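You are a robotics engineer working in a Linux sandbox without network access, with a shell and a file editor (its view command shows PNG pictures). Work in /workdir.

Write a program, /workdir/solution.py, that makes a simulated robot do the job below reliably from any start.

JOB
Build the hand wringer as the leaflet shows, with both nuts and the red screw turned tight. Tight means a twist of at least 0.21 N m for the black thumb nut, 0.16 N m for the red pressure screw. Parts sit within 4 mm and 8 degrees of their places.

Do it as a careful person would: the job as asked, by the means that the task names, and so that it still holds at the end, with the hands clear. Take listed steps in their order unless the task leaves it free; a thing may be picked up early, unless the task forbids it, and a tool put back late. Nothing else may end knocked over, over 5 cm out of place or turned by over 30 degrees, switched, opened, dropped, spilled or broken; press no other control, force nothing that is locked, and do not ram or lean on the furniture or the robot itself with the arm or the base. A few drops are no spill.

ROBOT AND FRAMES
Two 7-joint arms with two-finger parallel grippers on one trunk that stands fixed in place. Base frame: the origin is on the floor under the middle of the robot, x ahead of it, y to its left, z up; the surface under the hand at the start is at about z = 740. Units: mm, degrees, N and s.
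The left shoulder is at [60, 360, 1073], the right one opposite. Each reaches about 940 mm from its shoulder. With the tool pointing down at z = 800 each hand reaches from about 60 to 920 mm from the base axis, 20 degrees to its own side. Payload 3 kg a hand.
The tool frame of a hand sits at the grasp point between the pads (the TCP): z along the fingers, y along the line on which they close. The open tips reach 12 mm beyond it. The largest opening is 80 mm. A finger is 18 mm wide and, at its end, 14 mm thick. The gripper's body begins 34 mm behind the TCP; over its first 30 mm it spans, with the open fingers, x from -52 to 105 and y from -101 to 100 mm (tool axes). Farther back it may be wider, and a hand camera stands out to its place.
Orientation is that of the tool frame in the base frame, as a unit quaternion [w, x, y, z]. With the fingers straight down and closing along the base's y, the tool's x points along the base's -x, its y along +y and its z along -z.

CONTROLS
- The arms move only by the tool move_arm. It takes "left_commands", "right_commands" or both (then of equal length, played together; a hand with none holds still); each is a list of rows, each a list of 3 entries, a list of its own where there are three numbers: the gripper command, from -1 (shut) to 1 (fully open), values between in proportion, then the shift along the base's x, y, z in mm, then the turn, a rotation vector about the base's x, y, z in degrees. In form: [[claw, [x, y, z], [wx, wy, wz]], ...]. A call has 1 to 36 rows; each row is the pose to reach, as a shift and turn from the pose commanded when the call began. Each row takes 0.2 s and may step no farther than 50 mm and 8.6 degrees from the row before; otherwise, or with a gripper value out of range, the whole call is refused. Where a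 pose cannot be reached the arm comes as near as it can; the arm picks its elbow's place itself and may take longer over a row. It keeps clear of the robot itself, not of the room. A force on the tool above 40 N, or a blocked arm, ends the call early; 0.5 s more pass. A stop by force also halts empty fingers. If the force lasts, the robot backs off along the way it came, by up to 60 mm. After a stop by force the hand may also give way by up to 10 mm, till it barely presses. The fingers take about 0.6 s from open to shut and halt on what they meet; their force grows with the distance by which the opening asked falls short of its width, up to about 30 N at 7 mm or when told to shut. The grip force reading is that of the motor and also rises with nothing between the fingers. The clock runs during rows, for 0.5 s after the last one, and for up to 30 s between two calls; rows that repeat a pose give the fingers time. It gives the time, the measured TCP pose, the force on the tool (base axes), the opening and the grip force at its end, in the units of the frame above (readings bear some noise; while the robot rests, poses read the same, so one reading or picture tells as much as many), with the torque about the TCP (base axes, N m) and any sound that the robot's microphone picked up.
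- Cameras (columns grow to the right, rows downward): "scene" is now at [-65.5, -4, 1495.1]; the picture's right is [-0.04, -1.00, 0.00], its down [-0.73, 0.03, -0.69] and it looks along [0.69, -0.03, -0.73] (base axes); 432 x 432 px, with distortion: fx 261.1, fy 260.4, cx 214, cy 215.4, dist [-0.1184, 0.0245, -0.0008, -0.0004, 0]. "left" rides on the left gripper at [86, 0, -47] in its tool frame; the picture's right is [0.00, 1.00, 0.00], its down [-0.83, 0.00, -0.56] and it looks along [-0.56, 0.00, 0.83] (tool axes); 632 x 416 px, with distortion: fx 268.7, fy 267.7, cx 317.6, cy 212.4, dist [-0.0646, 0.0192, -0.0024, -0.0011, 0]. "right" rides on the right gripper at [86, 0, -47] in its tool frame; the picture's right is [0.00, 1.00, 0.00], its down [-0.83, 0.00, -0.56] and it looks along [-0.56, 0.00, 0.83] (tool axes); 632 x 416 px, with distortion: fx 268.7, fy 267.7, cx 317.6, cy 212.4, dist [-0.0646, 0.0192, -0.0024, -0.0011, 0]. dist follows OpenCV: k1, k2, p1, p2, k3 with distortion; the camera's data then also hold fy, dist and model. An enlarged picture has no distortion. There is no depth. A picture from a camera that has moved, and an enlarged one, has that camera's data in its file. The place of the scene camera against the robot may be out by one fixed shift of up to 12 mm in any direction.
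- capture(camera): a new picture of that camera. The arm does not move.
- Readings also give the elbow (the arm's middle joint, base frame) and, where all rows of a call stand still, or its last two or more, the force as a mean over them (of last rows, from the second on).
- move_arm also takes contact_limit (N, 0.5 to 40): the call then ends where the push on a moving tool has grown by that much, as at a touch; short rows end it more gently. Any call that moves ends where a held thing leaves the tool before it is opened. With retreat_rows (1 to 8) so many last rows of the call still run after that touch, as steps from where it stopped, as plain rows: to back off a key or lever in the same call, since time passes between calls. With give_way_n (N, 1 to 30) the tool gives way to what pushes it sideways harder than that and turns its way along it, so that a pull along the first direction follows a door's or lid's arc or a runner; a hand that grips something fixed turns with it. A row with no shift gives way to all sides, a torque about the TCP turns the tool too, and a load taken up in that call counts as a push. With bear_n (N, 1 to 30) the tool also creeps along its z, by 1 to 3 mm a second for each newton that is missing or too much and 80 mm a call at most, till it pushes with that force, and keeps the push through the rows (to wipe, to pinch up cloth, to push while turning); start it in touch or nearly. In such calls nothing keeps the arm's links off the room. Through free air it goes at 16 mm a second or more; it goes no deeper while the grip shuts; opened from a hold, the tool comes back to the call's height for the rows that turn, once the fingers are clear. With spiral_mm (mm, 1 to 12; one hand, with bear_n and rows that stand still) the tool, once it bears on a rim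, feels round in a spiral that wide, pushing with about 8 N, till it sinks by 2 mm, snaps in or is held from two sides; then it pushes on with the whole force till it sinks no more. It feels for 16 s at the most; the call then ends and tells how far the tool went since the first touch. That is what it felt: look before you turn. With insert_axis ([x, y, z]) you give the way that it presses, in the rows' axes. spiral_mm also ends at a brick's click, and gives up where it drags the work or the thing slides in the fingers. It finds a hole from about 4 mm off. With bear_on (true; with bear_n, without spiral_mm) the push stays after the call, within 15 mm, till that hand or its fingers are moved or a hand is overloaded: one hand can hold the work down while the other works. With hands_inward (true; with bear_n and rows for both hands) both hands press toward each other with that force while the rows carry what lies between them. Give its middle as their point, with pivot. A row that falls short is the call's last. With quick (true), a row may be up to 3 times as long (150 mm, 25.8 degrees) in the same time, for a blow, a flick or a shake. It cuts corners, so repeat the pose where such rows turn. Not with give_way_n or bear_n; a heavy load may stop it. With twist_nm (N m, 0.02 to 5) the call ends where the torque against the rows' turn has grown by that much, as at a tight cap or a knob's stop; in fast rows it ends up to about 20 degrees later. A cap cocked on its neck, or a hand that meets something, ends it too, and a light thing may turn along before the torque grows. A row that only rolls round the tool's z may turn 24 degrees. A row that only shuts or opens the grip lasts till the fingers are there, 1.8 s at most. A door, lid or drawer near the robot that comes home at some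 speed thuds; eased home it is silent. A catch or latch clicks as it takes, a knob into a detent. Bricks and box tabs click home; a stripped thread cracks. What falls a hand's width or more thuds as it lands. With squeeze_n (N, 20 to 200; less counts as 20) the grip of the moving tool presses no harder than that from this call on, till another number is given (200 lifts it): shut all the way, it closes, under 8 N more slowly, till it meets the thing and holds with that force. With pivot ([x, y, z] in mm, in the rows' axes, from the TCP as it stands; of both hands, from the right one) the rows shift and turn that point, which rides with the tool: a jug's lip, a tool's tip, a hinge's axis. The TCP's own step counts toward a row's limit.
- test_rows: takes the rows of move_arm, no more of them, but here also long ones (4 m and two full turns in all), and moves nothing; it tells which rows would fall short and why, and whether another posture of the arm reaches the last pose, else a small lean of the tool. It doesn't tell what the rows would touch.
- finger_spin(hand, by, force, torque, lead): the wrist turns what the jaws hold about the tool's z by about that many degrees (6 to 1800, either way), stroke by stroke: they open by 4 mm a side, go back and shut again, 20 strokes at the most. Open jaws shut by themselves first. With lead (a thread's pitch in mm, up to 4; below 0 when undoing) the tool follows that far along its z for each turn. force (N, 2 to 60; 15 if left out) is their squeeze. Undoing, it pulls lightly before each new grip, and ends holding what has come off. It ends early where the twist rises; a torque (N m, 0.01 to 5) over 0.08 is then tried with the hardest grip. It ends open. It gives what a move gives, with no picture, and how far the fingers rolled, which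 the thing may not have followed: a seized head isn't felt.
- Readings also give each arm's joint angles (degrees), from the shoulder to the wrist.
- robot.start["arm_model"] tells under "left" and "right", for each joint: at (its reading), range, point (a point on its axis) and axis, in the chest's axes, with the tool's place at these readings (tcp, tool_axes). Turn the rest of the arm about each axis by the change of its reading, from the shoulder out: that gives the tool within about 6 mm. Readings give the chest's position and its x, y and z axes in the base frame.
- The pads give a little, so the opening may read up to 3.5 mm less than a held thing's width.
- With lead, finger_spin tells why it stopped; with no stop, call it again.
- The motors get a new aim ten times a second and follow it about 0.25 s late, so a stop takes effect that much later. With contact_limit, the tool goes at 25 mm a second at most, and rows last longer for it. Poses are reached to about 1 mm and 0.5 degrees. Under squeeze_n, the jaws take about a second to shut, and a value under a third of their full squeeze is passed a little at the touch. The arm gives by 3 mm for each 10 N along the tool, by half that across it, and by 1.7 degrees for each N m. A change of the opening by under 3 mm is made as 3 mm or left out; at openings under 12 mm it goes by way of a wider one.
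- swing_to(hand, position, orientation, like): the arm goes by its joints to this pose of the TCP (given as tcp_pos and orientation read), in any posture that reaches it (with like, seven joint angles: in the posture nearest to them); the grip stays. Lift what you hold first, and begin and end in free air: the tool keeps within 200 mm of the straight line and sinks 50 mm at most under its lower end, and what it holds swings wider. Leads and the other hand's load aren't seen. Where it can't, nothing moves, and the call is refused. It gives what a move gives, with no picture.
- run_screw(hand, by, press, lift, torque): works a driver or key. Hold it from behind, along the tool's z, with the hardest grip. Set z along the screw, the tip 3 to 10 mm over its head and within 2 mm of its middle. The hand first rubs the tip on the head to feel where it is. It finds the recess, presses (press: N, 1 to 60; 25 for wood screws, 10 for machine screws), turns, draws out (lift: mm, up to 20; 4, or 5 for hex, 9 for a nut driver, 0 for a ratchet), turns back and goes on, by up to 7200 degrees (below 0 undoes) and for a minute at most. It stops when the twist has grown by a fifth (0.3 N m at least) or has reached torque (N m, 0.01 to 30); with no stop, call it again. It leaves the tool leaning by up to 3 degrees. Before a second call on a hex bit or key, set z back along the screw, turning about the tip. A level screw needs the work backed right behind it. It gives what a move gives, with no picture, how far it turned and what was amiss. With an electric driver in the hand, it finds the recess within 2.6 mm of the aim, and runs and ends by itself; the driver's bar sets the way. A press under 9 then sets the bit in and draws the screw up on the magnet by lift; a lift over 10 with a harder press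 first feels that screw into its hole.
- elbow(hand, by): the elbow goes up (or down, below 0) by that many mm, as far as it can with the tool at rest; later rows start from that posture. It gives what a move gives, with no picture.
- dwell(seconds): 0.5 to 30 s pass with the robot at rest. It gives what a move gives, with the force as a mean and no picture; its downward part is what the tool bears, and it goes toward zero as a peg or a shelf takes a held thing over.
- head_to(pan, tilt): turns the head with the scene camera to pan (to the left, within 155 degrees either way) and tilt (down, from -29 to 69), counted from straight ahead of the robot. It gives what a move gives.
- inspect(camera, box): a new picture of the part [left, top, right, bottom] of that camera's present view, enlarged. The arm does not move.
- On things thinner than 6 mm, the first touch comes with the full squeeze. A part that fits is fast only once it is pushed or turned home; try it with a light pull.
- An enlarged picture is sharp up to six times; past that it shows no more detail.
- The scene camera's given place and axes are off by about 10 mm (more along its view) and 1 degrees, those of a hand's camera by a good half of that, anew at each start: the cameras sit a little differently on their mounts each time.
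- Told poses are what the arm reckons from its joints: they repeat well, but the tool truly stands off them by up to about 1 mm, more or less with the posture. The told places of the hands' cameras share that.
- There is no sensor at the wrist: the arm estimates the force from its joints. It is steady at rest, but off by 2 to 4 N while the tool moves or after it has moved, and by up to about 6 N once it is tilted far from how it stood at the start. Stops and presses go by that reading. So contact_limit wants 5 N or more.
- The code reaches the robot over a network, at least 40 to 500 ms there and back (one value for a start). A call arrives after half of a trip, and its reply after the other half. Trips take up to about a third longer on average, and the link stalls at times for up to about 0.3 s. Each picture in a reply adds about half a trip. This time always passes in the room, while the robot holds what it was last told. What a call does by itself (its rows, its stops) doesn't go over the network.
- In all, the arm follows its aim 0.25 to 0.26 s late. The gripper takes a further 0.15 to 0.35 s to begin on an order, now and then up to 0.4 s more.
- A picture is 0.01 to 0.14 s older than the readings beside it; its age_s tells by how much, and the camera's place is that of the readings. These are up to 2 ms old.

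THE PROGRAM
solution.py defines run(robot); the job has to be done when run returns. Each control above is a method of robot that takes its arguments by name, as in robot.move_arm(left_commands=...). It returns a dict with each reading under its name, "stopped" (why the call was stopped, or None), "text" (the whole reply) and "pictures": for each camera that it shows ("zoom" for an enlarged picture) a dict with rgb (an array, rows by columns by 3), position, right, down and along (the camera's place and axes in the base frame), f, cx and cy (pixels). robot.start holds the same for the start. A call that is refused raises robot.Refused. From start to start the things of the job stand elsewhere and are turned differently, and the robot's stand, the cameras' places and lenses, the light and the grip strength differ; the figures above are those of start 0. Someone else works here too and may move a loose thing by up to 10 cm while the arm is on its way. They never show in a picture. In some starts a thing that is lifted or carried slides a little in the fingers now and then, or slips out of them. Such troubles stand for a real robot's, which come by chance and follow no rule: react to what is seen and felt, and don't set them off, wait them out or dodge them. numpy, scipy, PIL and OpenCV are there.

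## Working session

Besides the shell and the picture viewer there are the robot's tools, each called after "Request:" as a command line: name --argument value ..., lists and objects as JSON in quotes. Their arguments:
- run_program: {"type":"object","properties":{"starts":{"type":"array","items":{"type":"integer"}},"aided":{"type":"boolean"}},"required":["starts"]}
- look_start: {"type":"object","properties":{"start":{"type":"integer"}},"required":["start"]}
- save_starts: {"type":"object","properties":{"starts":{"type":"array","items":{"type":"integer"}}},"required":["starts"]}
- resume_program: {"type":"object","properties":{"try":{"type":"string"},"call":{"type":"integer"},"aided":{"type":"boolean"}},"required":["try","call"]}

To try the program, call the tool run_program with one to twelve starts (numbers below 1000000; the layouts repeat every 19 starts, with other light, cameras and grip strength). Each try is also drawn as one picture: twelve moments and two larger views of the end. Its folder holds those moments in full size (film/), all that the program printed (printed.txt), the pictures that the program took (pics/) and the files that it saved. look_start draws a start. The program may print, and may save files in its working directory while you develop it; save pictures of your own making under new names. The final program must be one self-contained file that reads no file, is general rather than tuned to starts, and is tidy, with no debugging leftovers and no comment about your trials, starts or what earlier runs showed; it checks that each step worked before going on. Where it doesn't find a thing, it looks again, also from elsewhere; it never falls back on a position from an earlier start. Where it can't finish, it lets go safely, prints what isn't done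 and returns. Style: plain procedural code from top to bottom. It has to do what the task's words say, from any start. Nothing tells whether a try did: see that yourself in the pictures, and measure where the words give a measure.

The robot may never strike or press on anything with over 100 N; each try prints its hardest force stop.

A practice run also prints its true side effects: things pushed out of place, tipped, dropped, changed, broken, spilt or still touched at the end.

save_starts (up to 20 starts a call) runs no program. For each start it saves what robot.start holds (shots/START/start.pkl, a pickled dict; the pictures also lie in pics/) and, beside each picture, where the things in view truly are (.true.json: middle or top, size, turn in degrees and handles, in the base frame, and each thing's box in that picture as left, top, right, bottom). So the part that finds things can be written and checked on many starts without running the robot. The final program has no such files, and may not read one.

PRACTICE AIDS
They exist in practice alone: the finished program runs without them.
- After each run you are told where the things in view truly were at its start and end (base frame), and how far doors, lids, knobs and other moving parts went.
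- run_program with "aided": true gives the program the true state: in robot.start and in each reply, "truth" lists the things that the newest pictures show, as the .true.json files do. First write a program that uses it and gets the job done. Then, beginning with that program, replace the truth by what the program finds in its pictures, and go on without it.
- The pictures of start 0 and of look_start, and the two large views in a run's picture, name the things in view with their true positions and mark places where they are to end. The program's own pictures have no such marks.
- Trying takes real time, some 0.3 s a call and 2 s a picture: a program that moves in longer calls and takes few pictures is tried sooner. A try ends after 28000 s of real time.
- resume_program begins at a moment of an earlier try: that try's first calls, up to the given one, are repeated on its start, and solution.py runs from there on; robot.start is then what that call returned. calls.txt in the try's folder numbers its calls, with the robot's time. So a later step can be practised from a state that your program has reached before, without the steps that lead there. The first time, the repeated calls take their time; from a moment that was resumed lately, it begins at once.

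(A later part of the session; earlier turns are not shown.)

```bash
cd /workdir; wc -l src/*.py; ls runs | tail -20; cat src/f_parts.py
```

```text
  150 src/a_geometry.py
  120 src/b_models.py
  172 src/c_vision.py
  130 src/d_search.py
  279 src/e_motion.py
  110 src/f_parts.py
  170 src/g_survey.py
  139 src/h_locate.py
  101 src/i_plan.py
  331 src/j_handle.py
 1702 total
037_start416
037_start417
037_start418
037_start419
037_start420
037_start421
037_start422
037_start423
038_start424
038_start425
038_start426
038_start427
038_start428
038_start429
038_start430
038_start431
038_start432
038_start433
038_start434
038_start435
# ---------------------------------------------------------------- how each part lies, is held and goes in

UPRIGHT, HALF_TURN, END_TO_END = np.eye(4), turn(180 * Z), turn(90 * Z) @ turn(90 * X)
ALL_ROUND = [turn(a * Z) for a in range(0, 360, 15)]


def grips(bases, width, tilts, depths, cost=0.0, rakes=()):
    """Ways to hold a part. Each base is a tool pose in the part's frame, which is then tilted about the line
    on which the fingers close and drawn back by a depth; the first depth is the best. Where room is short, the
    hand may come down off the middle by one of the rakes, and one finger draws the part in."""
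    starts = [(7, 0), (4, 0)] + [(5, rake * side) for rake in rakes for side in (1, -1)]
    return [Record(pose=base @ turn(tilt * Y) @ shift(z=-depth), start=base @ turn(tilt * Y) @ shift(0, rake, -depth),
                   width=width, opening=min(80, width + 2 * (play + abs(rake))),
                   cost=cost + abs(depth - depths[0]) / 3 + norm(base[:2, 3]) / 15 + (play < 7) + abs(rake) / 8)
            for base, tilt, depth, (play, rake) in product(bases, tilts, depths, starts)]


def across(height, places=(0, 15, -15, 30, -30), rolls=(0,), yaws=(90,)):
    """Bases for holding a long part from above, the fingers closing across it."""
    return [shift(0, y, height) @ turn(roll * Y) @ turn(yaw * Z) @ DOWN
            for y, roll, yaw in product(places, rolls, yaws)]


CRANK_GRIPS = grips(across(-55, (-195, -203), range(-30, 31, 10)), 17.6, [-30], (5,))


def kind(name, form, seats, stages, holds, **details):
    """seats: the places in the frame. stages: heights over the seat at which the part is lined up.
    rests, leans: the ways up it can lie by itself and against something. alike: turns that leave it as it is.
    axis: what it is round about. spread: how far its pose may be off a guess. rolls: how else it may be put in.
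    cant: how far it may be tilted as it goes in. drop: how far above the seat it is let go.
    release: how much the fingers then open. host: the part that takes it.
    pitch, torque, aim: its thread, the least twist that counts as tight and the twist to go for."""
    usual = dict(rests=[UPRIGHT], leans=[], alike=[UPRIGHT, HALF_TURN], axis=None, spread=(6, 6, 3, 2, 0.15, 8),
                 rolls=[], cant=0, drop=0, release=12, host=None, pitch=0, torque=0, aim=0)
    return Record(name=name, shape=form, small=form.high[1] < 50, seats=seats, stages=stages, grips=holds,
                  **{**usual, **details})


def kit():
    """The parts in the leaflet's order."""
    small = dict(rests=[UPRIGHT, turn(90 * Y)], alike=ALL_ROUND, axis=Z, spread=(6, 12))
    steep, slight = [*range(-50, 51, 10), -65, 65, -80, 80, -90, 90], (0, 12, -12)
    ends, rakes = (1, -1), (11, 21)
    ears = [shift(16 * end, 0, 10) @ turn(90 * end * Y) @ DOWN for end in ends]
    return [
        kind('drip gutter', gutter_shape(), [shift(z=11.2)], [17], grips(across(24), 56, slight, (-4, 0))),
        kind('crank roller', roller_shape(True), [shift(z=77.8)], [135, 60],
             grips(across(0, (0, -15, -30), [0, 4, -4, 8, -8, *range(-108, 109, 12)], (90, -90)), 42, [0], (3,)),
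             rests=[turn(78 * Y), turn(-78 * Y)], alike=[UPRIGHT], axis=Y, spread=(6, 6, 3, 2, 12, 8),
             rolls=range(-80, 81, 20)),
        kind('apron board', apron_shape(), [shift(62 * end, 0, 85) for end in ends], [21],
             grips(across(9), 49.7, slight, (2.5, 5, 6.5)), release=5),
        kind('plain roller', roller_shape(False), [shift(z=119.8)], [93, 18],
             grips(across(0, rolls=(0, 10, -10, 20, -20)), 42, slight, (3,)), axis=Y, spread=(6, 6, 3, 2, 0.01, 8)),
        kind('bearing block', block_shape(), [shift(0, -127 * end, 126) for end in ends], [104, 74],
             grips([shift(z=15) @ DOWN], 13.4, (0, 7.5, -7.5), (7,), 0, rakes)
             + grips([shift(z=12) @ DOWN], 13.4, (0, 13, -13, 170, 180, -170), (5, 8), 2, rakes)
             + grips([shift(z=11) @ turn(90 * Z) @ DOWN], 41.6, range(-180, 180, 15), (5, 8), 2, rakes[:1])
             + grips(ears, 21.8, range(-90, 91, 15), (3, 6), 5, rakes)
             + grips([shift(z=15) @ END_TO_END], 30, range(-180, 180, 15), (5, 8), 15, rakes[:1]),
             rests=[UPRIGHT, turn(90 * X), turn(90 * Y)], leans=[turn(140 * X), turn(180 * X)],
             spread=(6, 12), drop=21),
        kind('red spring', spring_shape(), [shift(0, -127 * end, 145.8) for end in ends], [58],
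             grips([shift(z=15) @ DOWN], 21.5, (8, -8, 0, 12, -12), (8,))
             + grips([shift(z=13) @ DOWN], 21.5, steep, (5, 8), 1, rakes)
             + grips([shift(z=12) @ END_TO_END], 24, [0], (5, 8), 15, rakes[:1]),
             **dict(small, alike=ALL_ROUND + [pose @ shift(z=24) @ turn(180 * Y) for pose in ALL_ROUND]),
             drop=5, cant=6),
        kind('pressure beam', beam_shape(), [shift(z=168.3)], [60, 31], grips(across(13), 42, slight, (-2, 1))),
        kind('top bar', bar_shape(), [shift(z=195.2)], [32], grips(across(16), 59, slight, (-4, -1))),
        kind('thumb nut', nut_shape(), [shift(22.3 * end, 127 * end, 211) for end in ends], [16],
             grips([shift(z=9.5) @ DOWN], 27.5, steep, (5, 8), 0, rakes)
             + grips([shift(z=12.5) @ DOWN], 27.5, steep, (5, 8), 1.5, rakes)
             + grips([shift(z=z) @ DOWN for z in (5, 2.5)], 27.5, (135, 145, 155, -135, -145, -155), (5, 8), 3, rakes)
             + grips([shift(z=7.5) @ END_TO_END], 14.8, [0], (5, 8), 15, rakes[:1]),
             **small, leans=[turn(180 * Y)], drop=6.5, pitch=1, torque=0.21, aim=0.31),
        kind('pressure screw', screw_shape(), [shift(z=182.5)], [41],
             grips([shift(z=55) @ DOWN], 39, range(-135, 136, 15), (3, 7), 0, rakes[:1])
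             + grips([shift(z=49) @ DOWN], 39, (75, 90, 105, -75, -90, -105), (3, 7), 2, rakes[:1])
             + grips([shift(0, y, 55) @ END_TO_END for y in (0, 6, -6, 11, -11)], 16, [0], (18,), 2, rakes),
             **dict(small, rests=[turn(72 * Y)]), leans=[turn(a * Y) for a in (0, 90, 135, 180)],
             drop=8, host='top bar', pitch=2, torque=0.16, aim=0.21)]


def nearest(part, goal):
    """The pose that is as good as the goal and closest to how the part is turned now."""
    goal = min((goal @ same for same in part.alike), key=lambda pose: norm(pose[:3, :3] - part.pose[:3, :3]))
    if part.axis is not None:
        goal = goal @ turn(part.axis * dot(part.axis, turn_vector(inverse(goal) @ part.pose)))
    return goal


def misfit(part, goal):
    """How far a part is from a goal, in mm and in degrees."""
    goal, centre = nearest(part, goal), part.shape.solids[0].corners.mean(0)
    return norm(apply(part.pose, centre) - apply(goal, centre)), norm(turn_vector(inverse(goal) @ part.pose))


def seated(part, goal, slack=0.0):
    """Whether a part is seen in its place. It cannot have sunk into its seat, so a low reading is excused."""
    off, turned = min(misfit(part, goal), misfit(part, shift(z=-1.5) @ goal))
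    return off < 3.3 + slack and turned < 6.5 + slack


def rest_on_seat(job, part):
    """Corrects the height of a seated part, which is known better than it can be seen."""
    part.pose = shift(z=nearest(part, job.frame.pose @ part.seat)[2, 3] - part.pose[2, 3]) @ part.pose
```

```bash
cd /workdir; cat src/j_handle.py
```

```text
# ---------------------------------------------------------------- handling a part

HOVER = 55
SLIPS = ([turn(a * Y) for a in (0, 12, -12, 25, -25, 45, -45)]
         + [shift(x, 0, z) for x, z in ((0, 8), (9, 0), (-9, 0), (18, 0), (-18, 0))])
NUDGES = [(0, 0), (0, 0), (0.8, 0), (-0.8, 0), (0, 0.8), (0, -0.8), (0, 0)]


def above(tool):
    """The pose from which the tool comes down with the fingers passing on both sides of a part."""
    return shift(*HOVER * unit(Z - tool[:3, 1] * tool[2, 1])) @ tool


def let_go(job, arm, opening):
    """Opens the fingers and draws back. Empty fingers stay shut until they are clear, so that they fling nothing."""
    arm.held = None
    if arm.gap > 2:
        set_fingers(job, arm, opening)
    slide(job, arm, above(arm.tool), 9)
    arm.opening = 80


def still_there(job, arm, part):
    """Checks from just above that a part has not been moved, and corrects its place a little. A doubt is dropped
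    if the part has since been found again at the same spot."""
    picture = photograph(job, arm.camera, corners(part), 12)
    trial = Record(shape=part.shape, pose=part.pose)
    sliding = freedom([trial], (3, 3, 0.02, 0.01, 0.01, 2), shift(*middle(part)))
    fit([picture], [trial], known(job, part), [sliding], NEAR)
    # A long part that has been pushed lengthwise still matches along its sides.
    enough = SURE / 2 if part.small or part.seat is not None else SURE + 0.15
    if support([picture], trial, known(job, part)) > enough and norm(middle(trial) - middle(part)) < 5:
        part.pose = trial.pose
        return True
    earlier, part.doubted = part.doubted, middle(part)
    return norm(part.doubted - earlier) < 2.5


def grasp(job, part, move):
    """Comes down on a part and closes the fingers; tells whether it is held."""
    arm, grip = move.arm, move.grip
    arm.opening = grip.opening
    if travel(job, arm, above(part.pose @ move.same @ grip.start), HOVER) and still_there(job, arm, part):
        tool = part.pose @ move.same @ grip.start
        feel(job, arm, tool, via=between(arm, arm.tool, above(tool), 5))
        if norm(arm.tool[:3, 3] - tool[:3, 3]) < 3:
            set_fingers(job, arm, 0)
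            if abs(arm.gap - grip.width) < 4:
                arm.held, arm.hold, arm.width, arm.seen = part, inverse(grip.pose), arm.gap, None
                return True
        arm.balked.append(tool)
        let_go(job, arm, grip.opening)
    arm.opening = 80
    return False


def lift(job, arm):
    """Lifts the held part, first drawing it aside if something hangs over it; tells whether it came free."""
    part, rises = arm.held, np.outer((8, 16, 24, 32), Z)

    def blocked(*steps):
        trials = [Record(shape=part.shape, pose=shift(*step) @ arm.tool @ arm.hold) for step in steps]
        return max(overlap(trial, known(job, part), 1) for trial in trials)

    if blocked(*rises) > blocked(Z) + 0.04:
        ways = [apply(spin, (22, 0, 1)) for spin in ALL_ROUND]
        tools = np.array([shift(*way) @ arm.tool for way in ways])
        stances = stance_cost(terrain(job, part), arm, tools, arm.gap).clip(0, 30)
        feel(job, arm, tools[np.argmin(stances + [200 * blocked(way / 2, way, *way + rises) for way in ways])])
    start = arm.tool
    if slide(job, arm, above(start), 5, contact_limit=18):
        return True
    if holding(arm):
        feel(job, arm, start)
        arm.balked.append(start)
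    return False


def measure(job, arm, host):
    """Finds how the held part sits against its host, with the hand's and the head's camera; tells whether it could.
    How it sits in the fingers is worked out at first sight, and again when it no longer looks the same."""
    part, pose = arm.held, arm.held.pose
    others = known(job, part)
    region = np.vstack([corners(part), corners(part) - 14 * Z])
    near, far = pictures = [photograph(job, arm.camera, region, 12), photograph(job, job.scene, region, 25)]
    part.pose = pose if arm.seen is None else near.pose @ arm.seen

    def cameras():
        # From over the threads too little of the frame is in sight to tell the hand's height.
        spread = (0.8, 0.8, 0.1 if part.pitch else 0.8, 0.1, 0.1, 0.1)
        return [freedom([near, part], spread, shift(*arm.tool[:3, 3])), freedom([far], (1.5, 0.1))]

    def in_hand(share):
        return [freedom([part], np.multiply((4, 0.3, 4, 0.2, 5, 0.2), share), arm.tool),
                freedom([part], np.multiply(part.spread, share / 12))]

    fit(pictures, [host] + [part] * (arm.seen is not None), [part] + others, cameras(), (5, 3, 2, 1.5))
    start = part.pose
    results = [(0 if arm.seen is None else support(pictures, part, others) + 0.2, start)]
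    for slip in SLIPS:
        part.pose = arm.tool @ slip @ inverse(arm.tool) @ start
        fit(pictures, [part], others, in_hand(1), (9, 6, 4, 2.5, 1.5))
        results.append((support(pictures, part, others) + 0.1 * (slip is SLIPS[0]), part.pose))
        if best_of(results)[0] > 0.75:
            break
    part.pose = best_of(results)[1]
    if part.pose is not start:
        fit(pictures, [part, host], [part] + others, in_hand(0.5) + cameras(), (3, 2, 1.5, 1, 1))
    if max(support(pictures, part, others), support([near], part, others)) < SURE - 0.15:
        part.pose = pose
        return False
    arm.hold, arm.seen = inverse(arm.tool) @ part.pose, inverse(near.pose) @ part.pose
    return True


def line_up(job, arm, goal, host):
    """Brings the held part to a goal in free air, by sight; tells whether it is still held and seen."""
    part = arm.held
    ends = np.outer((1, -1), Y) * part.shape.high[1]
    for _ in range(3):
        if not (holding(arm) and measure(job, arm, host)):
            return False
        target = nearest(part, goal)
        if np.abs((apply(target, ends) - apply(part.pose, ends)) * (1, 1, 0.25)).max() < 0.4:
            break
        feel(job, arm, target @ inverse(arm.hold))
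    return True


def reachable_seat(job, arm, seat):
    """The seat, tilted as little as it takes to leave room for the hand as it now holds the part; or None."""
    part = arm.held
    foot = apply(seat, part.shape.middle) - Z * part.shape.middle[2]
    seats = [turn_about(foot, share * part.cant * arm.tool[:3, 1]) @ seat for share in (0, 0.5, -0.5, 1, -1)]
    tools = np.array([shift(z=part.drop + 2.5) @ nearest(part, pose) @ inverse(arm.hold) for pose in seats])
    able = np.isfinite(stance_cost(terrain(job, part), arm, tools))
    return seats[able.argmax()] if able.any() else None


def insert(job, arm, seat, host):
    """Takes the held part down to its seat, stage by stage; tells whether it got there."""
    part = arm.held
    heights = part.stages + [part.drop - 1]
    arrived = travel(job, arm, shift(z=heights[0] + 30) @ seat @ inverse(arm.hold))
    if not (arrived and holding(arm) and measure(job, arm, host)):
        return False
    seat = reachable_seat(job, arm, seat)
    if seat is None:
        return False
    feel(job, arm, shift(z=heights[0]) @ nearest(part, seat) @ inverse(arm.hold), 5)
    stage, nudges = 0, list(NUDGES)
    while nudges and line_up(job, arm, shift(*nudges[0], heights[stage]) @ seat, host):
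        feel(job, arm, shift(*nudges[0], heights[stage + 1]) @ nearest(part, seat) @ inverse(arm.hold))
        through = misfit(part, shift(z=heights[stage + 1]) @ seat)[0] < 4
        if through and stage + 2 < len(heights):
            stage += 1
            continue
        if through and holding(arm) and measure(job, arm, host):
            ends = np.outer((1, -1), Y) * part.shape.high[1]
            if (apply(part.pose, ends) - apply(nearest(part, seat), ends))[:, 2].max() < part.drop + 3:
                return True
        nudges.pop(0)
        slide(job, arm, shift(z=heights[stage] + nearest(part, seat)[2, 3] - part.pose[2, 3]) @ arm.tool, 5)
    return False


def put_down(job, arm):
    """Sets the held part on a free patch of the board or back where it was easy to take, and lets go."""
    part, over = arm.held, False
    goals, costs = resting_places(job, part)
    goals = np.array([*goals, *part.homes])
    costs = np.append(costs.clip(0, 30), [20 * part.small] * len(part.homes))
    for _ in range(7):
        if not holding(arm):
            break
        tools = goals @ inverse(arm.hold)
        stances = stance_cost(terrain(job, part), arm, tools, arm.gap + 8)
        turns = norm(turn_vector(tools @ inverse(arm.tool)), axis=1)
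        ways = norm((tools - arm.tool)[:, :2, 3], axis=1) / 15 + turns / 8
        best = np.argmin(costs + stances.clip(0, 35) + over * ways)
        if over and ways[best] < 3.5:
            feel(job, arm, shift(z=-1) @ tools[best], via=between(arm, arm.tool, shift(z=24) @ tools[best], 5))
            if norm((arm.tool - tools[best])[:3, 3]) < 12:
                break
            costs[best], over = costs[best] + 15, False
        else:
            over = travel(job, arm, shift(z=45) @ tools[best]) and holding(arm)
            if over:
                measure(job, arm, job.board)
    else:
        if holding(arm):
            feel(job, arm, shift(z=job.board.pose[2, 3] - corners(part)[:, 2].min()) @ arm.tool, 5)
    lost = not holding(arm)
    let_go(job, arm, arm.width + 14)
    if lost:
        part.pose = None


def twist_borne(job, arm, enough):
    """Grips what lies between the fingers, winds it on in small steps until it resists enough, and lets go.
    Gives the twist that it bore: the change in the wrist's moment as the fingers open, which has no bias."""
    start = arm.tool
    set_fingers(job, arm, 0)
    slack = arm.moment
    for _ in range(8):
        drive(job, arm, [arm.tool @ turn(roll * Z) for roll in (2, 4)])
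        if dot(slack - arm.moment, start[:3, 2]) > enough:
            break
    wound = arm.moment
    set_fingers(job, arm, arm.width + 14)
    borne = dot(arm.moment - wound, start[:3, 2])
    slide(job, arm, start, 3)
    return borne


def tighten(job, arm, goal):
    """Spins the held part down its thread and lets go; tells whether it has borne more than the twist asked for,
    going by the mean of two readings."""
    part, arm.held = arm.held, None
    start, lowest = arm.tool, (goal @ inverse(arm.hold))[2, 3] + 1
    turns, borne, tight = 0, 0, False
    while not tight and turns < (part.drop + 8) / part.pitch + 2:
        if borne < part.aim / 2:
            reply = order(job, 'finger_spin', hand=arm.name, by=720, lead=part.pitch, force=25, torque=part.aim)
            turns += max(reply['fingers rolled'] / 360, 1)
            set_fingers(job, arm, arm.width + 14)
        else:
            turns += 0.5
        slide(job, arm, shift(z=max(lowest - start[2, 3], -turns * part.pitch)) @ start, 3)
        earlier, borne = borne, twist_borne(job, arm, 1.2 * part.aim)
        tight = (earlier + borne) / 2 >= part.torque + 0.04
    let_go(job, arm, arm.width + 16)
    part.pose = nearest(part, goal)
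    return tight


def coaxial(job, arm):
    """Whether the held part can be spun just as it is held."""
    off_axis = norm(inverse(arm.hold)[:2, 3])
    return (angle(arm.tool[:3, 2], -Z) < 3 and off_axis < 1.5
            and np.isfinite(spin_cost(terrain(job, arm.held), arm, arm.tool[None])[0]))


def install(job, part, seat):
    """Works on one part until it is seen in its seat and, if it has a thread, has been felt tight."""
    host = next((other for other in job.parts if other.name == part.host), job.frame)
    tight, awkward = not part.pitch, 11
    for _ in range(12):
        locate(job, part)
        goal = host.pose @ (seat if host is job.frame else inverse(host.seat) @ seat)
        if tight and seated(part, goal):
            break
        off_thread, tilt = misfit(part, shift(z=part.drop / 2) @ goal)
        if part.pitch and off_thread < part.drop / 2 + 4 and tilt < 15:
            part.pose = turn_about(middle(part), swing(part.pose[:3, 2], Z)) @ part.pose
            move = plan_spin(job, part)
            tight = move is not None and grasp(job, part, move) and tighten(job, move.arm, goal)
            continue
        move = direct = plan_seating(job, part, goal)
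        if direct is None or direct.cost > awkward:
            move = plan_regrip(job, part) or direct
        if move is None and tight and seated(part, goal, 1.2):
            break
        if move is None:
            raise Unfinished(f'the {part.name} cannot be gripped where it lies')
        if move is direct and not part.homes:
            part.homes = [part.pose @ same for same in part.alike]
        arm = move.arm
        if not grasp(job, part, move):
            continue
        lifted = lift(job, arm)
        if lifted and move is direct and insert(job, arm, shift(z=-part.drop) @ move.goal, host):
            if part.pitch and coaxial(job, arm):
                tight = tighten(job, arm, goal)
            else:
                let_go(job, arm, arm.width + part.release)
                part.pose = part.pose if part.pitch else goal
        elif not holding(arm):
            let_go(job, arm, arm.width)
            part.pose = None
        elif lifted:
            put_down(job, arm)
            awkward += 4
        else:
            let_go(job, arm, move.grip.opening)
    else:
        raise Unfinished(f'the {part.name} would not go into its place')
    part.seat = seat
    rest_on_seat(job, part)


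def hang_crank(job, tolerance):
    """Turns the crank roller, by its body or by its handle, until the crank hangs straight down."""
    roller = next(part for part in job.parts if part.name == 'crank roller')
    for _ in range(4):
        found = look_closely(job, roller)
        rest_on_seat(job, roller)
        if not found or angle(roller.pose[:3, 2], Z) < tolerance:
            return
        wanted = roller.pose[:3, 1] * dot(roller.pose[:3, 1], swing(roller.pose[:3, 2], Z))
        goals = np.array([turn_about(roller.pose[:3, 3], share * wanted) @ roller.pose for share in (1, 0.5)])
        move = plan(job, roller, roller.grips + CRANK_GRIPS, goals, lambda *_: np.array([0, 5]), 0)
        if move is None:
            return
        change = move.goal @ inverse(roller.pose)
        if grasp(job, roller, move):
            feel(job, move.arm, change @ move.arm.tool, 1)
            let_go(job, move.arm, move.grip.opening)


def run(robot):
    job = set_up(robot)
    try:
        get_to_know(job)
        for sort in job.kit:
            for seat in sort.seats:
                spare = [part for part in job.parts if part.name == sort.name and part.seat is None]
                install(job, min(spare, key=lambda part: np.inf if part.pose is None else -abs(part.pose[2, 2])), seat)
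            if sort.name == 'crank roller':
                hang_crank(job, 15)
            if sort.name == 'thumb nut':
                hang_crank(job, 4.5)
    except (Unfinished, robot.Refused) as trouble:
        print('Stopped:', trouble)
    for arm in job.arms if job.frame.pose is not None else ():
        with suppress(Unfinished, robot.Refused):
            if arm.held is not None:
                put_down(job, arm)
            travel(job, arm, arm.park)
    missing = [part.name for part in job.parts if part.grips and part.seat is None]
    print('Not done: ' + ', '.join(missing) if missing else 'The wringer is built.')
```

```bash
cd /workdir; cat src/h_locate.py src/i_plan.py src/d_search.py
```

```text
# ---------------------------------------------------------------- finding a part again

def best_view(job, part, pictures):
    """The arm and the tool pose that show a part best, from another side than the pictures do."""
    land, bodies, points, target = terrain(job), [part] + known(job, part), probes(part)[::3], middle(part)
    near = 170 + norm(part.shape.high - part.shape.low) / 3
    best = np.inf, None, None
    for arm in [picture.arm for picture in pictures[:1]] or job.arms:
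        tools = np.array([viewpoint(arm, target, distance, heading * arm.side, slant) for distance, heading, slant
                          in product((near, near + 70), range(-180, 61, 20), (10, 28, 45, 60))])
        costs = stance_cost(land, arm, shift(z=-25) @ tools, 80)
        for tool, cost in zip(tools[np.isfinite(costs)], costs[np.isfinite(costs)]):
            eye = apply(tool, arm.camera.place[:3, 3])
            hidden = (cast(eye, unit(points - eye), bodies + hand_bodies(tool, 80)).owner != 0).mean()
            effort = norm(tool[:3, 3] - arm.tool[:3, 3]) / 500 + norm(turn_vector(tool @ inverse(arm.tool))) / 250
            repeat = sum(max(0, 60 - angle(target - eye, picture.pose[:3, 2])) for picture in pictures)
            cost = cost / 2 + 8 * hidden + norm(target - eye) / 70 + effort + repeat / 8
            if cost < best[0]:
                best = cost, arm, tool
    return best[1:]


def wringer(job):
    return [job.frame] + [part for part in job.parts if part.seat is not None]


def follow_frame(job):
    """Checks whether a push has shifted the frame, and if so finds it again with all that is in it."""
    trial, sliding = Record(shape=job.frame.shape, pose=job.frame.pose), (8, 8, 0.01, 0.01, 0.01, 3)
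    picture = photograph(job, job.scene, corners(job.frame), 40)
    fit([picture], [trial], known(job, job.frame), [freedom([trial], sliding)], (12, 8, 5, 3, 2))
    if np.abs(corners(trial) - corners(job.frame)).max() > 3.3:
        pictures = survey_frame(job, job.arms[0])
        fit(pictures, wringer(job), known(job), [freedom(wringer(job), sliding, job.frame.pose)], (20, 12, 8, 5, 3, 2))


def rescore(pictures, part, others, score, pose):
    """Scores a pose again, allowing that the pictures disagree with each other by a fraction of a mm."""
    pictures, trial = [Record(**vars(picture)) for picture in pictures], Record(shape=part.shape, pose=pose)
    fit(pictures, [trial], others, [freedom([picture], (0.4, 0.02)) for picture in pictures], (3, 2, 1.5))
    return max(score, rating(pictures, part, others, trial)), pose


def recognise(job, part, pictures):
    """The best score and pose for a part in close pictures of where it should be."""
    others = known(job, part)
    score, pose = refine(pictures, part, others, part.pose, NEAR)
    if score < 0.65 + 0.1 * part.small:
        floor = max(corners(part)[:, 2].min(), job.board.pose[2, 3])
        higher = [refine(pictures, part, others, shift(z=z) @ part.pose, NEAR) for z in np.arange(8, part.drop + 9, 8)]
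        pose = best_of([(score + 0.1, pose), search(pictures, part, others, middle(part), 30, floor), *higher])[1]
    score, pose = rescore(pictures, part, others, *refine(pictures, part, others, pose, NEAR[2:]))
    if part.small:
        level = refine(pictures, part, others, settled(part, pose), NEAR[1:], level=True)
        level_score, level_pose = rescore(pictures, part, others, *level)
        if level_score > score - 0.12:
            return max(score, level_score), level_pose
    return score, pose


def add_view(job, body, pictures):
    """Adds to the pictures of a body one from a new side. At the wringer, the picture is lined up with that."""
    arm, tool = best_view(job, body, pictures)
    if arm is not None and travel(job, arm, tool):
        picture = photograph(job, arm.camera, corners(body), 25)
        picture.arm = arm
        if np.all(np.abs(apply(inverse(job.frame.pose), middle(body))) < job.frame.shape.high + 30):
            fit([picture], wringer(job), known(job), [freedom([picture], (0.7, 0.02))], (4, 2.5, 1.5))
        pictures.append(picture)


def look_closely(job, part):
    """Looks from two sides, if need be from three, at where a part should be; tells whether it is there."""
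    pictures = []
    for _ in range(3):
        add_view(job, part, pictures)
        if len(pictures) > 1:
            score, pose = recognise(job, part, pictures)
            if score > SURE + 0.1 * (len(pictures) < 3):
                part.pose = pose
                return True
    return False


def confirm(job, part, pose):
    """Tells whether a part is seen at a pose; if it is not, its place counts as unknown."""
    part.pose = pose
    if pose is not None and not look_closely(job, part):
        part.pose = None
    return part.pose is not None


def look_on_board(job, part):
    """Goes over the board again, checking all loose things; tells whether the part turned up."""
    pictures = [picture for arm in job.arms for picture in survey_board(job, arm)]
    for loose in job.parts:
        if loose.seat is None and loose.pose is not None:
            score, pose = refine(pictures, loose, known(job, loose), loose.pose, NEAR)
            loose.pose = pose if score > SURE else None
    take_stock(job, pictures)
    return confirm(job, part, part.pose)


def look_on_frame(job, part):
    """Searches the wringer, level by level; tells whether the part turned up."""
    pictures, centre = [picture for arm in job.arms for picture in survey_frame(job, arm)], job.frame.pose[:3, 3]
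    floors = centre[2] + np.array([11, 94, 135, 175, 205])
    score, pose = best_of(search(pictures, part, known(job), centre, 160, floor) for floor in floors)
    return score > SURE and confirm(job, part, pose)


def look_on_table(job, part):
    """Searches the table patch by patch, from the part's first place outwards; tells whether it turned up."""
    form = shape([box((-120, 120), (-120, 120), (0, 15), ROOM)])
    patches = [Record(shape=form, pose=job.frame.pose @ shift(x, y))
               for x, y in product((-150, 80, 300), range(-500, 501, 250))]
    start = np.mean([job.frame.pose] + part.homes[:1], axis=0)
    for patch in sorted(patches, key=lambda patch: norm(middle(patch) - start[:3, 3])):
        pictures = []
        for _ in range(2):
            add_view(job, patch, pictures)
        if pictures:
            score, pose = search(pictures, part, known(job), middle(patch), 140, patch.pose[2, 3])
            if score > SURE - 0.1 and confirm(job, part, pose):
                return True
    return False


def locate(job, part):
    """Finds a part: where it was left, or else by ever wider searches."""
    follow_frame(job)
    if confirm(job, part, part.pose):
        return
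    for _ in range(2):
        if look_on_board(job, part) or look_on_frame(job, part) or look_on_table(job, part):
            return
    raise Unfinished(f'the {part.name} is nowhere to be seen')


# ---------------------------------------------------------------- choosing a grip

def plan(job, part, holds, goals, goal_costs, play=None):
    """The cheapest way to take a part from where it lies to one of the goals, or None.
    With a play, the fingers need room to open by that much at the goal."""
    land, best = terrain(job, part), None
    picks = np.array([part.pose @ same @ grip.start for grip in holds for same in part.alike])
    openings = np.repeat([(grip.opening, grip.width) for grip in holds], len(part.alike), axis=0)
    for arm in job.arms:
        costs = stance_cost(land, arm, picks, *openings.T).reshape(len(holds), -1)
        costs += max(0, -arm.side * part.pose[1, 3] - 60) / 100 + np.array([[grip.cost] for grip in holds])
        for k in np.argsort(costs.min(1)):
            if costs[k].min() >= (best.cost if best else np.inf):
                break
            grip = holds[k]
            tools = goals @ grip.pose
            totals = costs[k].min() + goal_costs(land, arm, tools)
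            totals += stance_cost(land, arm, tools, *([] if play is None else [grip.width + play]))
            if totals.min() < (best.cost if best else np.inf):
                best = Record(cost=totals.min(), arm=arm, grip=grip, same=part.alike[costs[k].argmin()],
                              goal=goals[totals.argmin()])
    return best


def spin_cost(land, arm, tools):
    """How awkward a stroke of half a turn is from each tool pose."""
    return np.max([stance_cost(land, arm, tools @ turn(a * Z)) for a in (0, 60, 120, 180)], axis=0)


def plan_seating(job, part, seat):
    goals = np.array([shift(z=part.drop) @ seat @ same for same in part.alike + [turn(a * Y) for a in part.rolls]])

    def goal_costs(land, arm, tools):
        costs = 2.0 * (np.arange(len(tools)) >= len(part.alike))
        if part.pitch:
            same_side = (tools[:, :3, 0] @ -X).clip(0)
            costs += 2 * same_side + 0.4 * spin_cost(land, arm, tools).clip(0, 5)
        return costs

    return plan(job, part, part.grips, goals, goal_costs, 0 if part.small else None)


def resting_places(job, part):
    """Poses in which a part can be put down on a free patch of the board, and their costs: upright is cheapest,
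    then lying with its top away from the robot."""
    land, floor = terrain(job, part), job.frame.pose[2, 3]
    room = cv2.distanceTransform(np.uint8(land.maps[..., 0] < floor + 8), cv2.DIST_L2, 3)
    flat = cv2.distanceTransform(np.uint8(np.abs(land.maps[..., 0] - floor) < 3), cv2.DIST_L2, 3)
    spots = apply(job.frame.pose, list(product(range(-170, 81, 15), range(-400, 401, 20), [0])))
    columns, rows = (spots[:, :2] - land.origin).round().astype(int).T
    merits = room[rows, columns].clip(0, 130) + 4 * flat[rows, columns].clip(0, 45) - np.abs(spots[:, 1]) / 8
    goals, costs, body = [], [], skin(part.shape, 10)
    for side in (1, -1):
        spot = spots[np.argmax(merits - 1000 * (side * spots[:, 1] < 40))]
        for rest, axis, lean, spin in product(part.rests, (X, Y), (0, 12, -12, 22, -22), ALL_ROUND[::2]):
            if (lean == 0 and axis is Y) or (lean != 0 and not part.small):
                continue
            pose = spin @ turn(lean * axis) @ rest @ shift(*-part.shape.middle)
            goals.append(shift(*spot) @ pose)
            costs.append(angle(rest[:3, 2], Z) / 6 + abs(lean) / 8 + 2 * (1 - pose[0, 2])
                         + norm(spot - middle(part)) / 200)
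    goals = np.array(goals)
    sunk = headroom(land, goals, body)
    goals[:, 2, 3] -= sunk[:, 0]
    lowest = (goals[:, 2, :3] @ body.T).min(1) + goals[:, 2, 3]
    return goals, np.where(lowest + sunk[:, 0] - sunk[:, -1] < floor + 8, costs + (lowest - floor) / 2, np.inf)


def makeshift_grips(part, seed):
    """Several variants of each grip, turned by a few degrees, which the closing fingers square up again,
    and on a long part moved towards an end."""
    reach = max(0, part.shape.solids[0].corners[:, 1].max() - 42)
    limits = np.array([9, 6, 7.5, 0]) if part.small else np.array([4, 12, 2, reach])
    changes = np.random.default_rng(seed).uniform(-limits, limits, (max(4 * len(part.grips), 900), 4))
    return [Record(**dict(vars(grip), pose=shift(y=change[3]) @ grip.pose @ turn(change[1] * Y),
                          start=shift(y=change[3]) @ grip.start @ turn(change[:3]),
                          cost=grip.cost + abs(change[0]) / 5 + abs(change[3]) / 10))
            for grip, change in zip(cycle(part.grips), changes)]


def plan_regrip(job, part):
    """How to move a part to a free patch of the board, if need be out of a tight corner; or None."""
    goals, costs = resting_places(job, part)
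    # Nothing is gained by putting it down much as it lies now.
    costs += [8 * np.exp(-(norm(misfit(part, goal)) / 60) ** 2) for goal in goals]
    move = plan(job, part, part.grips, goals, lambda *_: costs, 14)
    for seed in range(4):
        move = move or plan(job, part, makeshift_grips(part, seed), goals, lambda *_: costs, 14)
    return move


def plan_spin(job, part):
    """How to take a threaded part from straight above."""
    land = terrain(job, part)
    grip = min(part.grips, key=lambda grip: grip.cost + angle(grip.pose[:3, 2], -Z) - 0.4 * grip.pose[2, 3])
    tools = part.pose @ np.array(part.alike) @ grip.pose
    costs = np.array([spin_cost(land, arm, tools) + norm(arm.tool[:3, 3] - part.pose[:3, 3]) / 500 for arm in job.arms])
    side, k = np.unravel_index(costs.argmin(), costs.shape)
    return Record(arm=job.arms[side], grip=grip, same=part.alike[k]) if np.isfinite(costs.min()) else None


# ---------------------------------------------------------------- searching for a thing

CELL = 2.0


def top_view(form, rest):
    """The colours of a shape that lies this way up, seen from above, one pixel to a cell."""
    half = int(norm(form.high - form.low) / 2 / CELL) + 6
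    body = Record(shape=form, pose=rest @ shift(*-form.middle))
    image = np.full((2 * half + 1, 2 * half + 1), ROOM, np.uint8)
    for piece in sorted(form.solids, key=lambda s: apply(body.pose, s.corners)[:, 2].max()):
        pixels = (apply(body.pose, piece.corners)[:, :2] / CELL + half) * 16
        cv2.fillConvexPoly(image, cv2.convexHull(pixels.round().astype(np.int32)), int(piece.colour), shift=4)
    return image


def edge_field(image, softness):
    """Two channels that hold the doubled direction of the edges, as long as the edges are strong."""
    image = image.reshape(*image.shape[:2], -1)
    gy, gx = (ndimage.gaussian_filter(image, (0.7, 0.7, 0), order=order) for order in ((1, 0, 0), (0, 1, 0)))
    strength = dot(gx, gx) + dot(gy, gy) + softness ** 2
    return np.dstack([dot(gx, gx) - dot(gy, gy), 2 * dot(gx, gy)]) / strength[..., None]


def guesses(pictures, form, rest, centre, radius, floor, count):
    """The likeliest poses, with their scores, of a shape that lies this way up on a floor near a centre."""
    view = top_view(form, rest)
    half = len(view) // 2
    lying = rest @ shift(*-form.middle)
    heights = apply(lying, form.corners)[:, 2]
    main = apply(lying, form.solids[0].corners)[:, 2]
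    level = floor - heights.min() + 0.3 * main.min() + 0.7 * main.max()
    steps = np.arange(-int(radius / CELL) - half, int(radius / CELL) + half + 1) * CELL
    grid = np.dstack([*np.meshgrid(centre[0] + steps, centre[1] + steps), np.full((len(steps),) * 2, level)])
    shares = np.bincount(view.ravel())[:HOLE]
    colours = np.argsort(-shares)[:2]
    ground, views = np.zeros((len(steps), len(steps), 4), np.float32), np.zeros((len(steps), len(steps), 1), np.float32)
    for picture in pictures:
        pixels = project(picture, grid)
        zoom = int(np.clip(np.log2(CELL * picture.focal / norm(picture.pose[:3, 3] - grid.mean((0, 1)))), 0, 3))
        rgb = sample(picture.levels[zoom], pixels / 2 ** zoom)
        shown = in_picture(picture, pixels)[..., None]
        ground += shown * np.dstack([likeness(rgb, c) for c in colours] + [edge_field(np.log(rgb + 25), 0.07)])
        views += shown
    ground /= np.maximum(views, 1)
    inside = (view != ROOM).astype(np.float32)
    ring = cv2.dilate(inside, np.ones((11, 11))) - cv2.dilate(inside, np.ones((5, 5)))
    rim = cv2.GaussianBlur(edge_field(inside, 0.2), (0, 0), 0.8)
    weights = shares ** 0.5 / (shares[colours] ** 0.5).sum()
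    layers = [((view == c) / max(shares[c], 1) - 0.5 * ring / ring.sum()) * weights[c] for c in colours]
    template = np.dstack(layers + [rim / norm(rim, axis=2).sum()]).astype(np.float32)
    best = np.full((len(steps) - 2 * half,) * 2, -9.0)
    yaws = np.zeros(best.shape)
    for yaw in np.arange(0, 360, 3 if half > 40 else 15):
        turned = cv2.warpAffine(template, cv2.getRotationMatrix2D((half, half), -float(yaw), 1), view.shape)
        turned[..., 2:] = turned[..., 2:] @ turn(2 * yaw * Z)[:2, :2].T
        score = cv2.matchTemplate(ground, turned, cv2.TM_CCORR)
        yaws[score > best] = yaw
        best = np.maximum(best, score)
    peaks = sorted(np.argwhere(best == ndimage.maximum_filter(best, 13)), key=lambda at: -best[tuple(at)])[:count]
    return [(best[row, column], shift(*grid[row + half, column + half, :2], floor - heights.min())
             @ turn(yaws[row, column] * Z) @ lying) for row, column in peaks]


def probes(body):
    """About a hundred points inside a body, half of them just under its edges."""
    form = body.shape
    chosen = np.arange(0, len(form.edges), len(form.edges) // 100 + 1)
    centres = np.array([piece.corners.mean(0) for piece in form.solids])[form.edge_solid[chosen]]
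    return apply(body.pose, centres + (form.edges[chosen, :3] - centres) * np.resize([0.87, 0.4], (len(chosen), 1)))


def gaps(points, body):
    """About how far each point lies outside each solid of a body."""
    planes = body.shape.planes @ inverse(body.pose)
    return np.maximum.reduceat(points @ planes[:, :3].T + planes[:, 3], body.shape.starts, axis=1)


def overlap(body, others, depth=0.0):
    """The share of a body that would lie this deep inside other bodies."""
    points = probes(body)
    inside = np.zeros(len(points), bool)
    for other in others:
        outside, holes = gaps(points, other), (other.shape.colours == HOLE) & (other.shape is not body.shape)
        inside |= (outside < -depth).any(1) & ~(outside[:, holes] < 2).any(1)
    return inside.mean()


def floats(body, others):
    """Whether a body would touch nothing."""
    points = apply(body.pose, body.shape.edges[::3, :3])
    return min(points[:, 2].min() - TABLE_HEIGHT, *(gaps(points, other).min() for other in others)) > 3


def rating(pictures, part, others, trial):
    """How well the pictures confirm a trial pose of a part, less what speaks against its lying there."""
    twins = sum(other.shape is part.shape and norm(middle(other) - middle(trial)) < 12 for other in others)
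    doubt = twins + overlap(trial, others, 1.5) + 0.15 * (part.small and floats(trial, others))
    return support(pictures, trial, others) - doubt


def refine(pictures, part, others, pose, reaches, level=False):
    """Fits a part from a first guess, if level then without tilting it; gives a score and the pose."""
    trial = Record(shape=part.shape, pose=pose)
    free = freedom([trial], (3, 3, 3, 0.01, 0.01, 8), shift(*middle(trial))) if level else freedom([trial], part.spread)
    fit(pictures, [trial], others, [free], reaches, 300)
    return rating(pictures, part, others, trial), trial.pose


def settled(part, pose):
    """The pose tilted to the nearest way up in which the part can lie."""
    ups = [(rest @ same)[2, :3] for rest in part.rests + part.leans for same in part.alike]
    up = pose[:3, :3] @ max(ups, key=pose[2, :3].dot)
    return turn_about(apply(pose, part.shape.middle), swing(up, Z)) @ pose


def best_of(results):
    return max(results, key=lambda result: result[0], default=(0.0, None))


def search(pictures, part, others, centre, radius, floor):
    """The best score and pose for a part near a centre."""
    found = [guess for rest in part.rests + part.leans
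             for guess in guesses(pictures, part.shape, rest, centre, radius, floor, 6)]
    trials = [min((Record(shape=part.shape, pose=shift(z=rise) @ pose) for rise in (-BOARD_HEIGHT, 0, 6)),
                  key=lambda trial: overlap(trial, others)) for _, pose in sorted(found, key=lambda guess: -guess[0])]
    trials = [trial for trial in trials if overlap(trial, others) < 0.25][:2 + len(found) // 3]
    return best_of(refine(pictures, part, others, trial.pose, (10, 7, 4, 2.5, 1.5)) for trial in trials)
```

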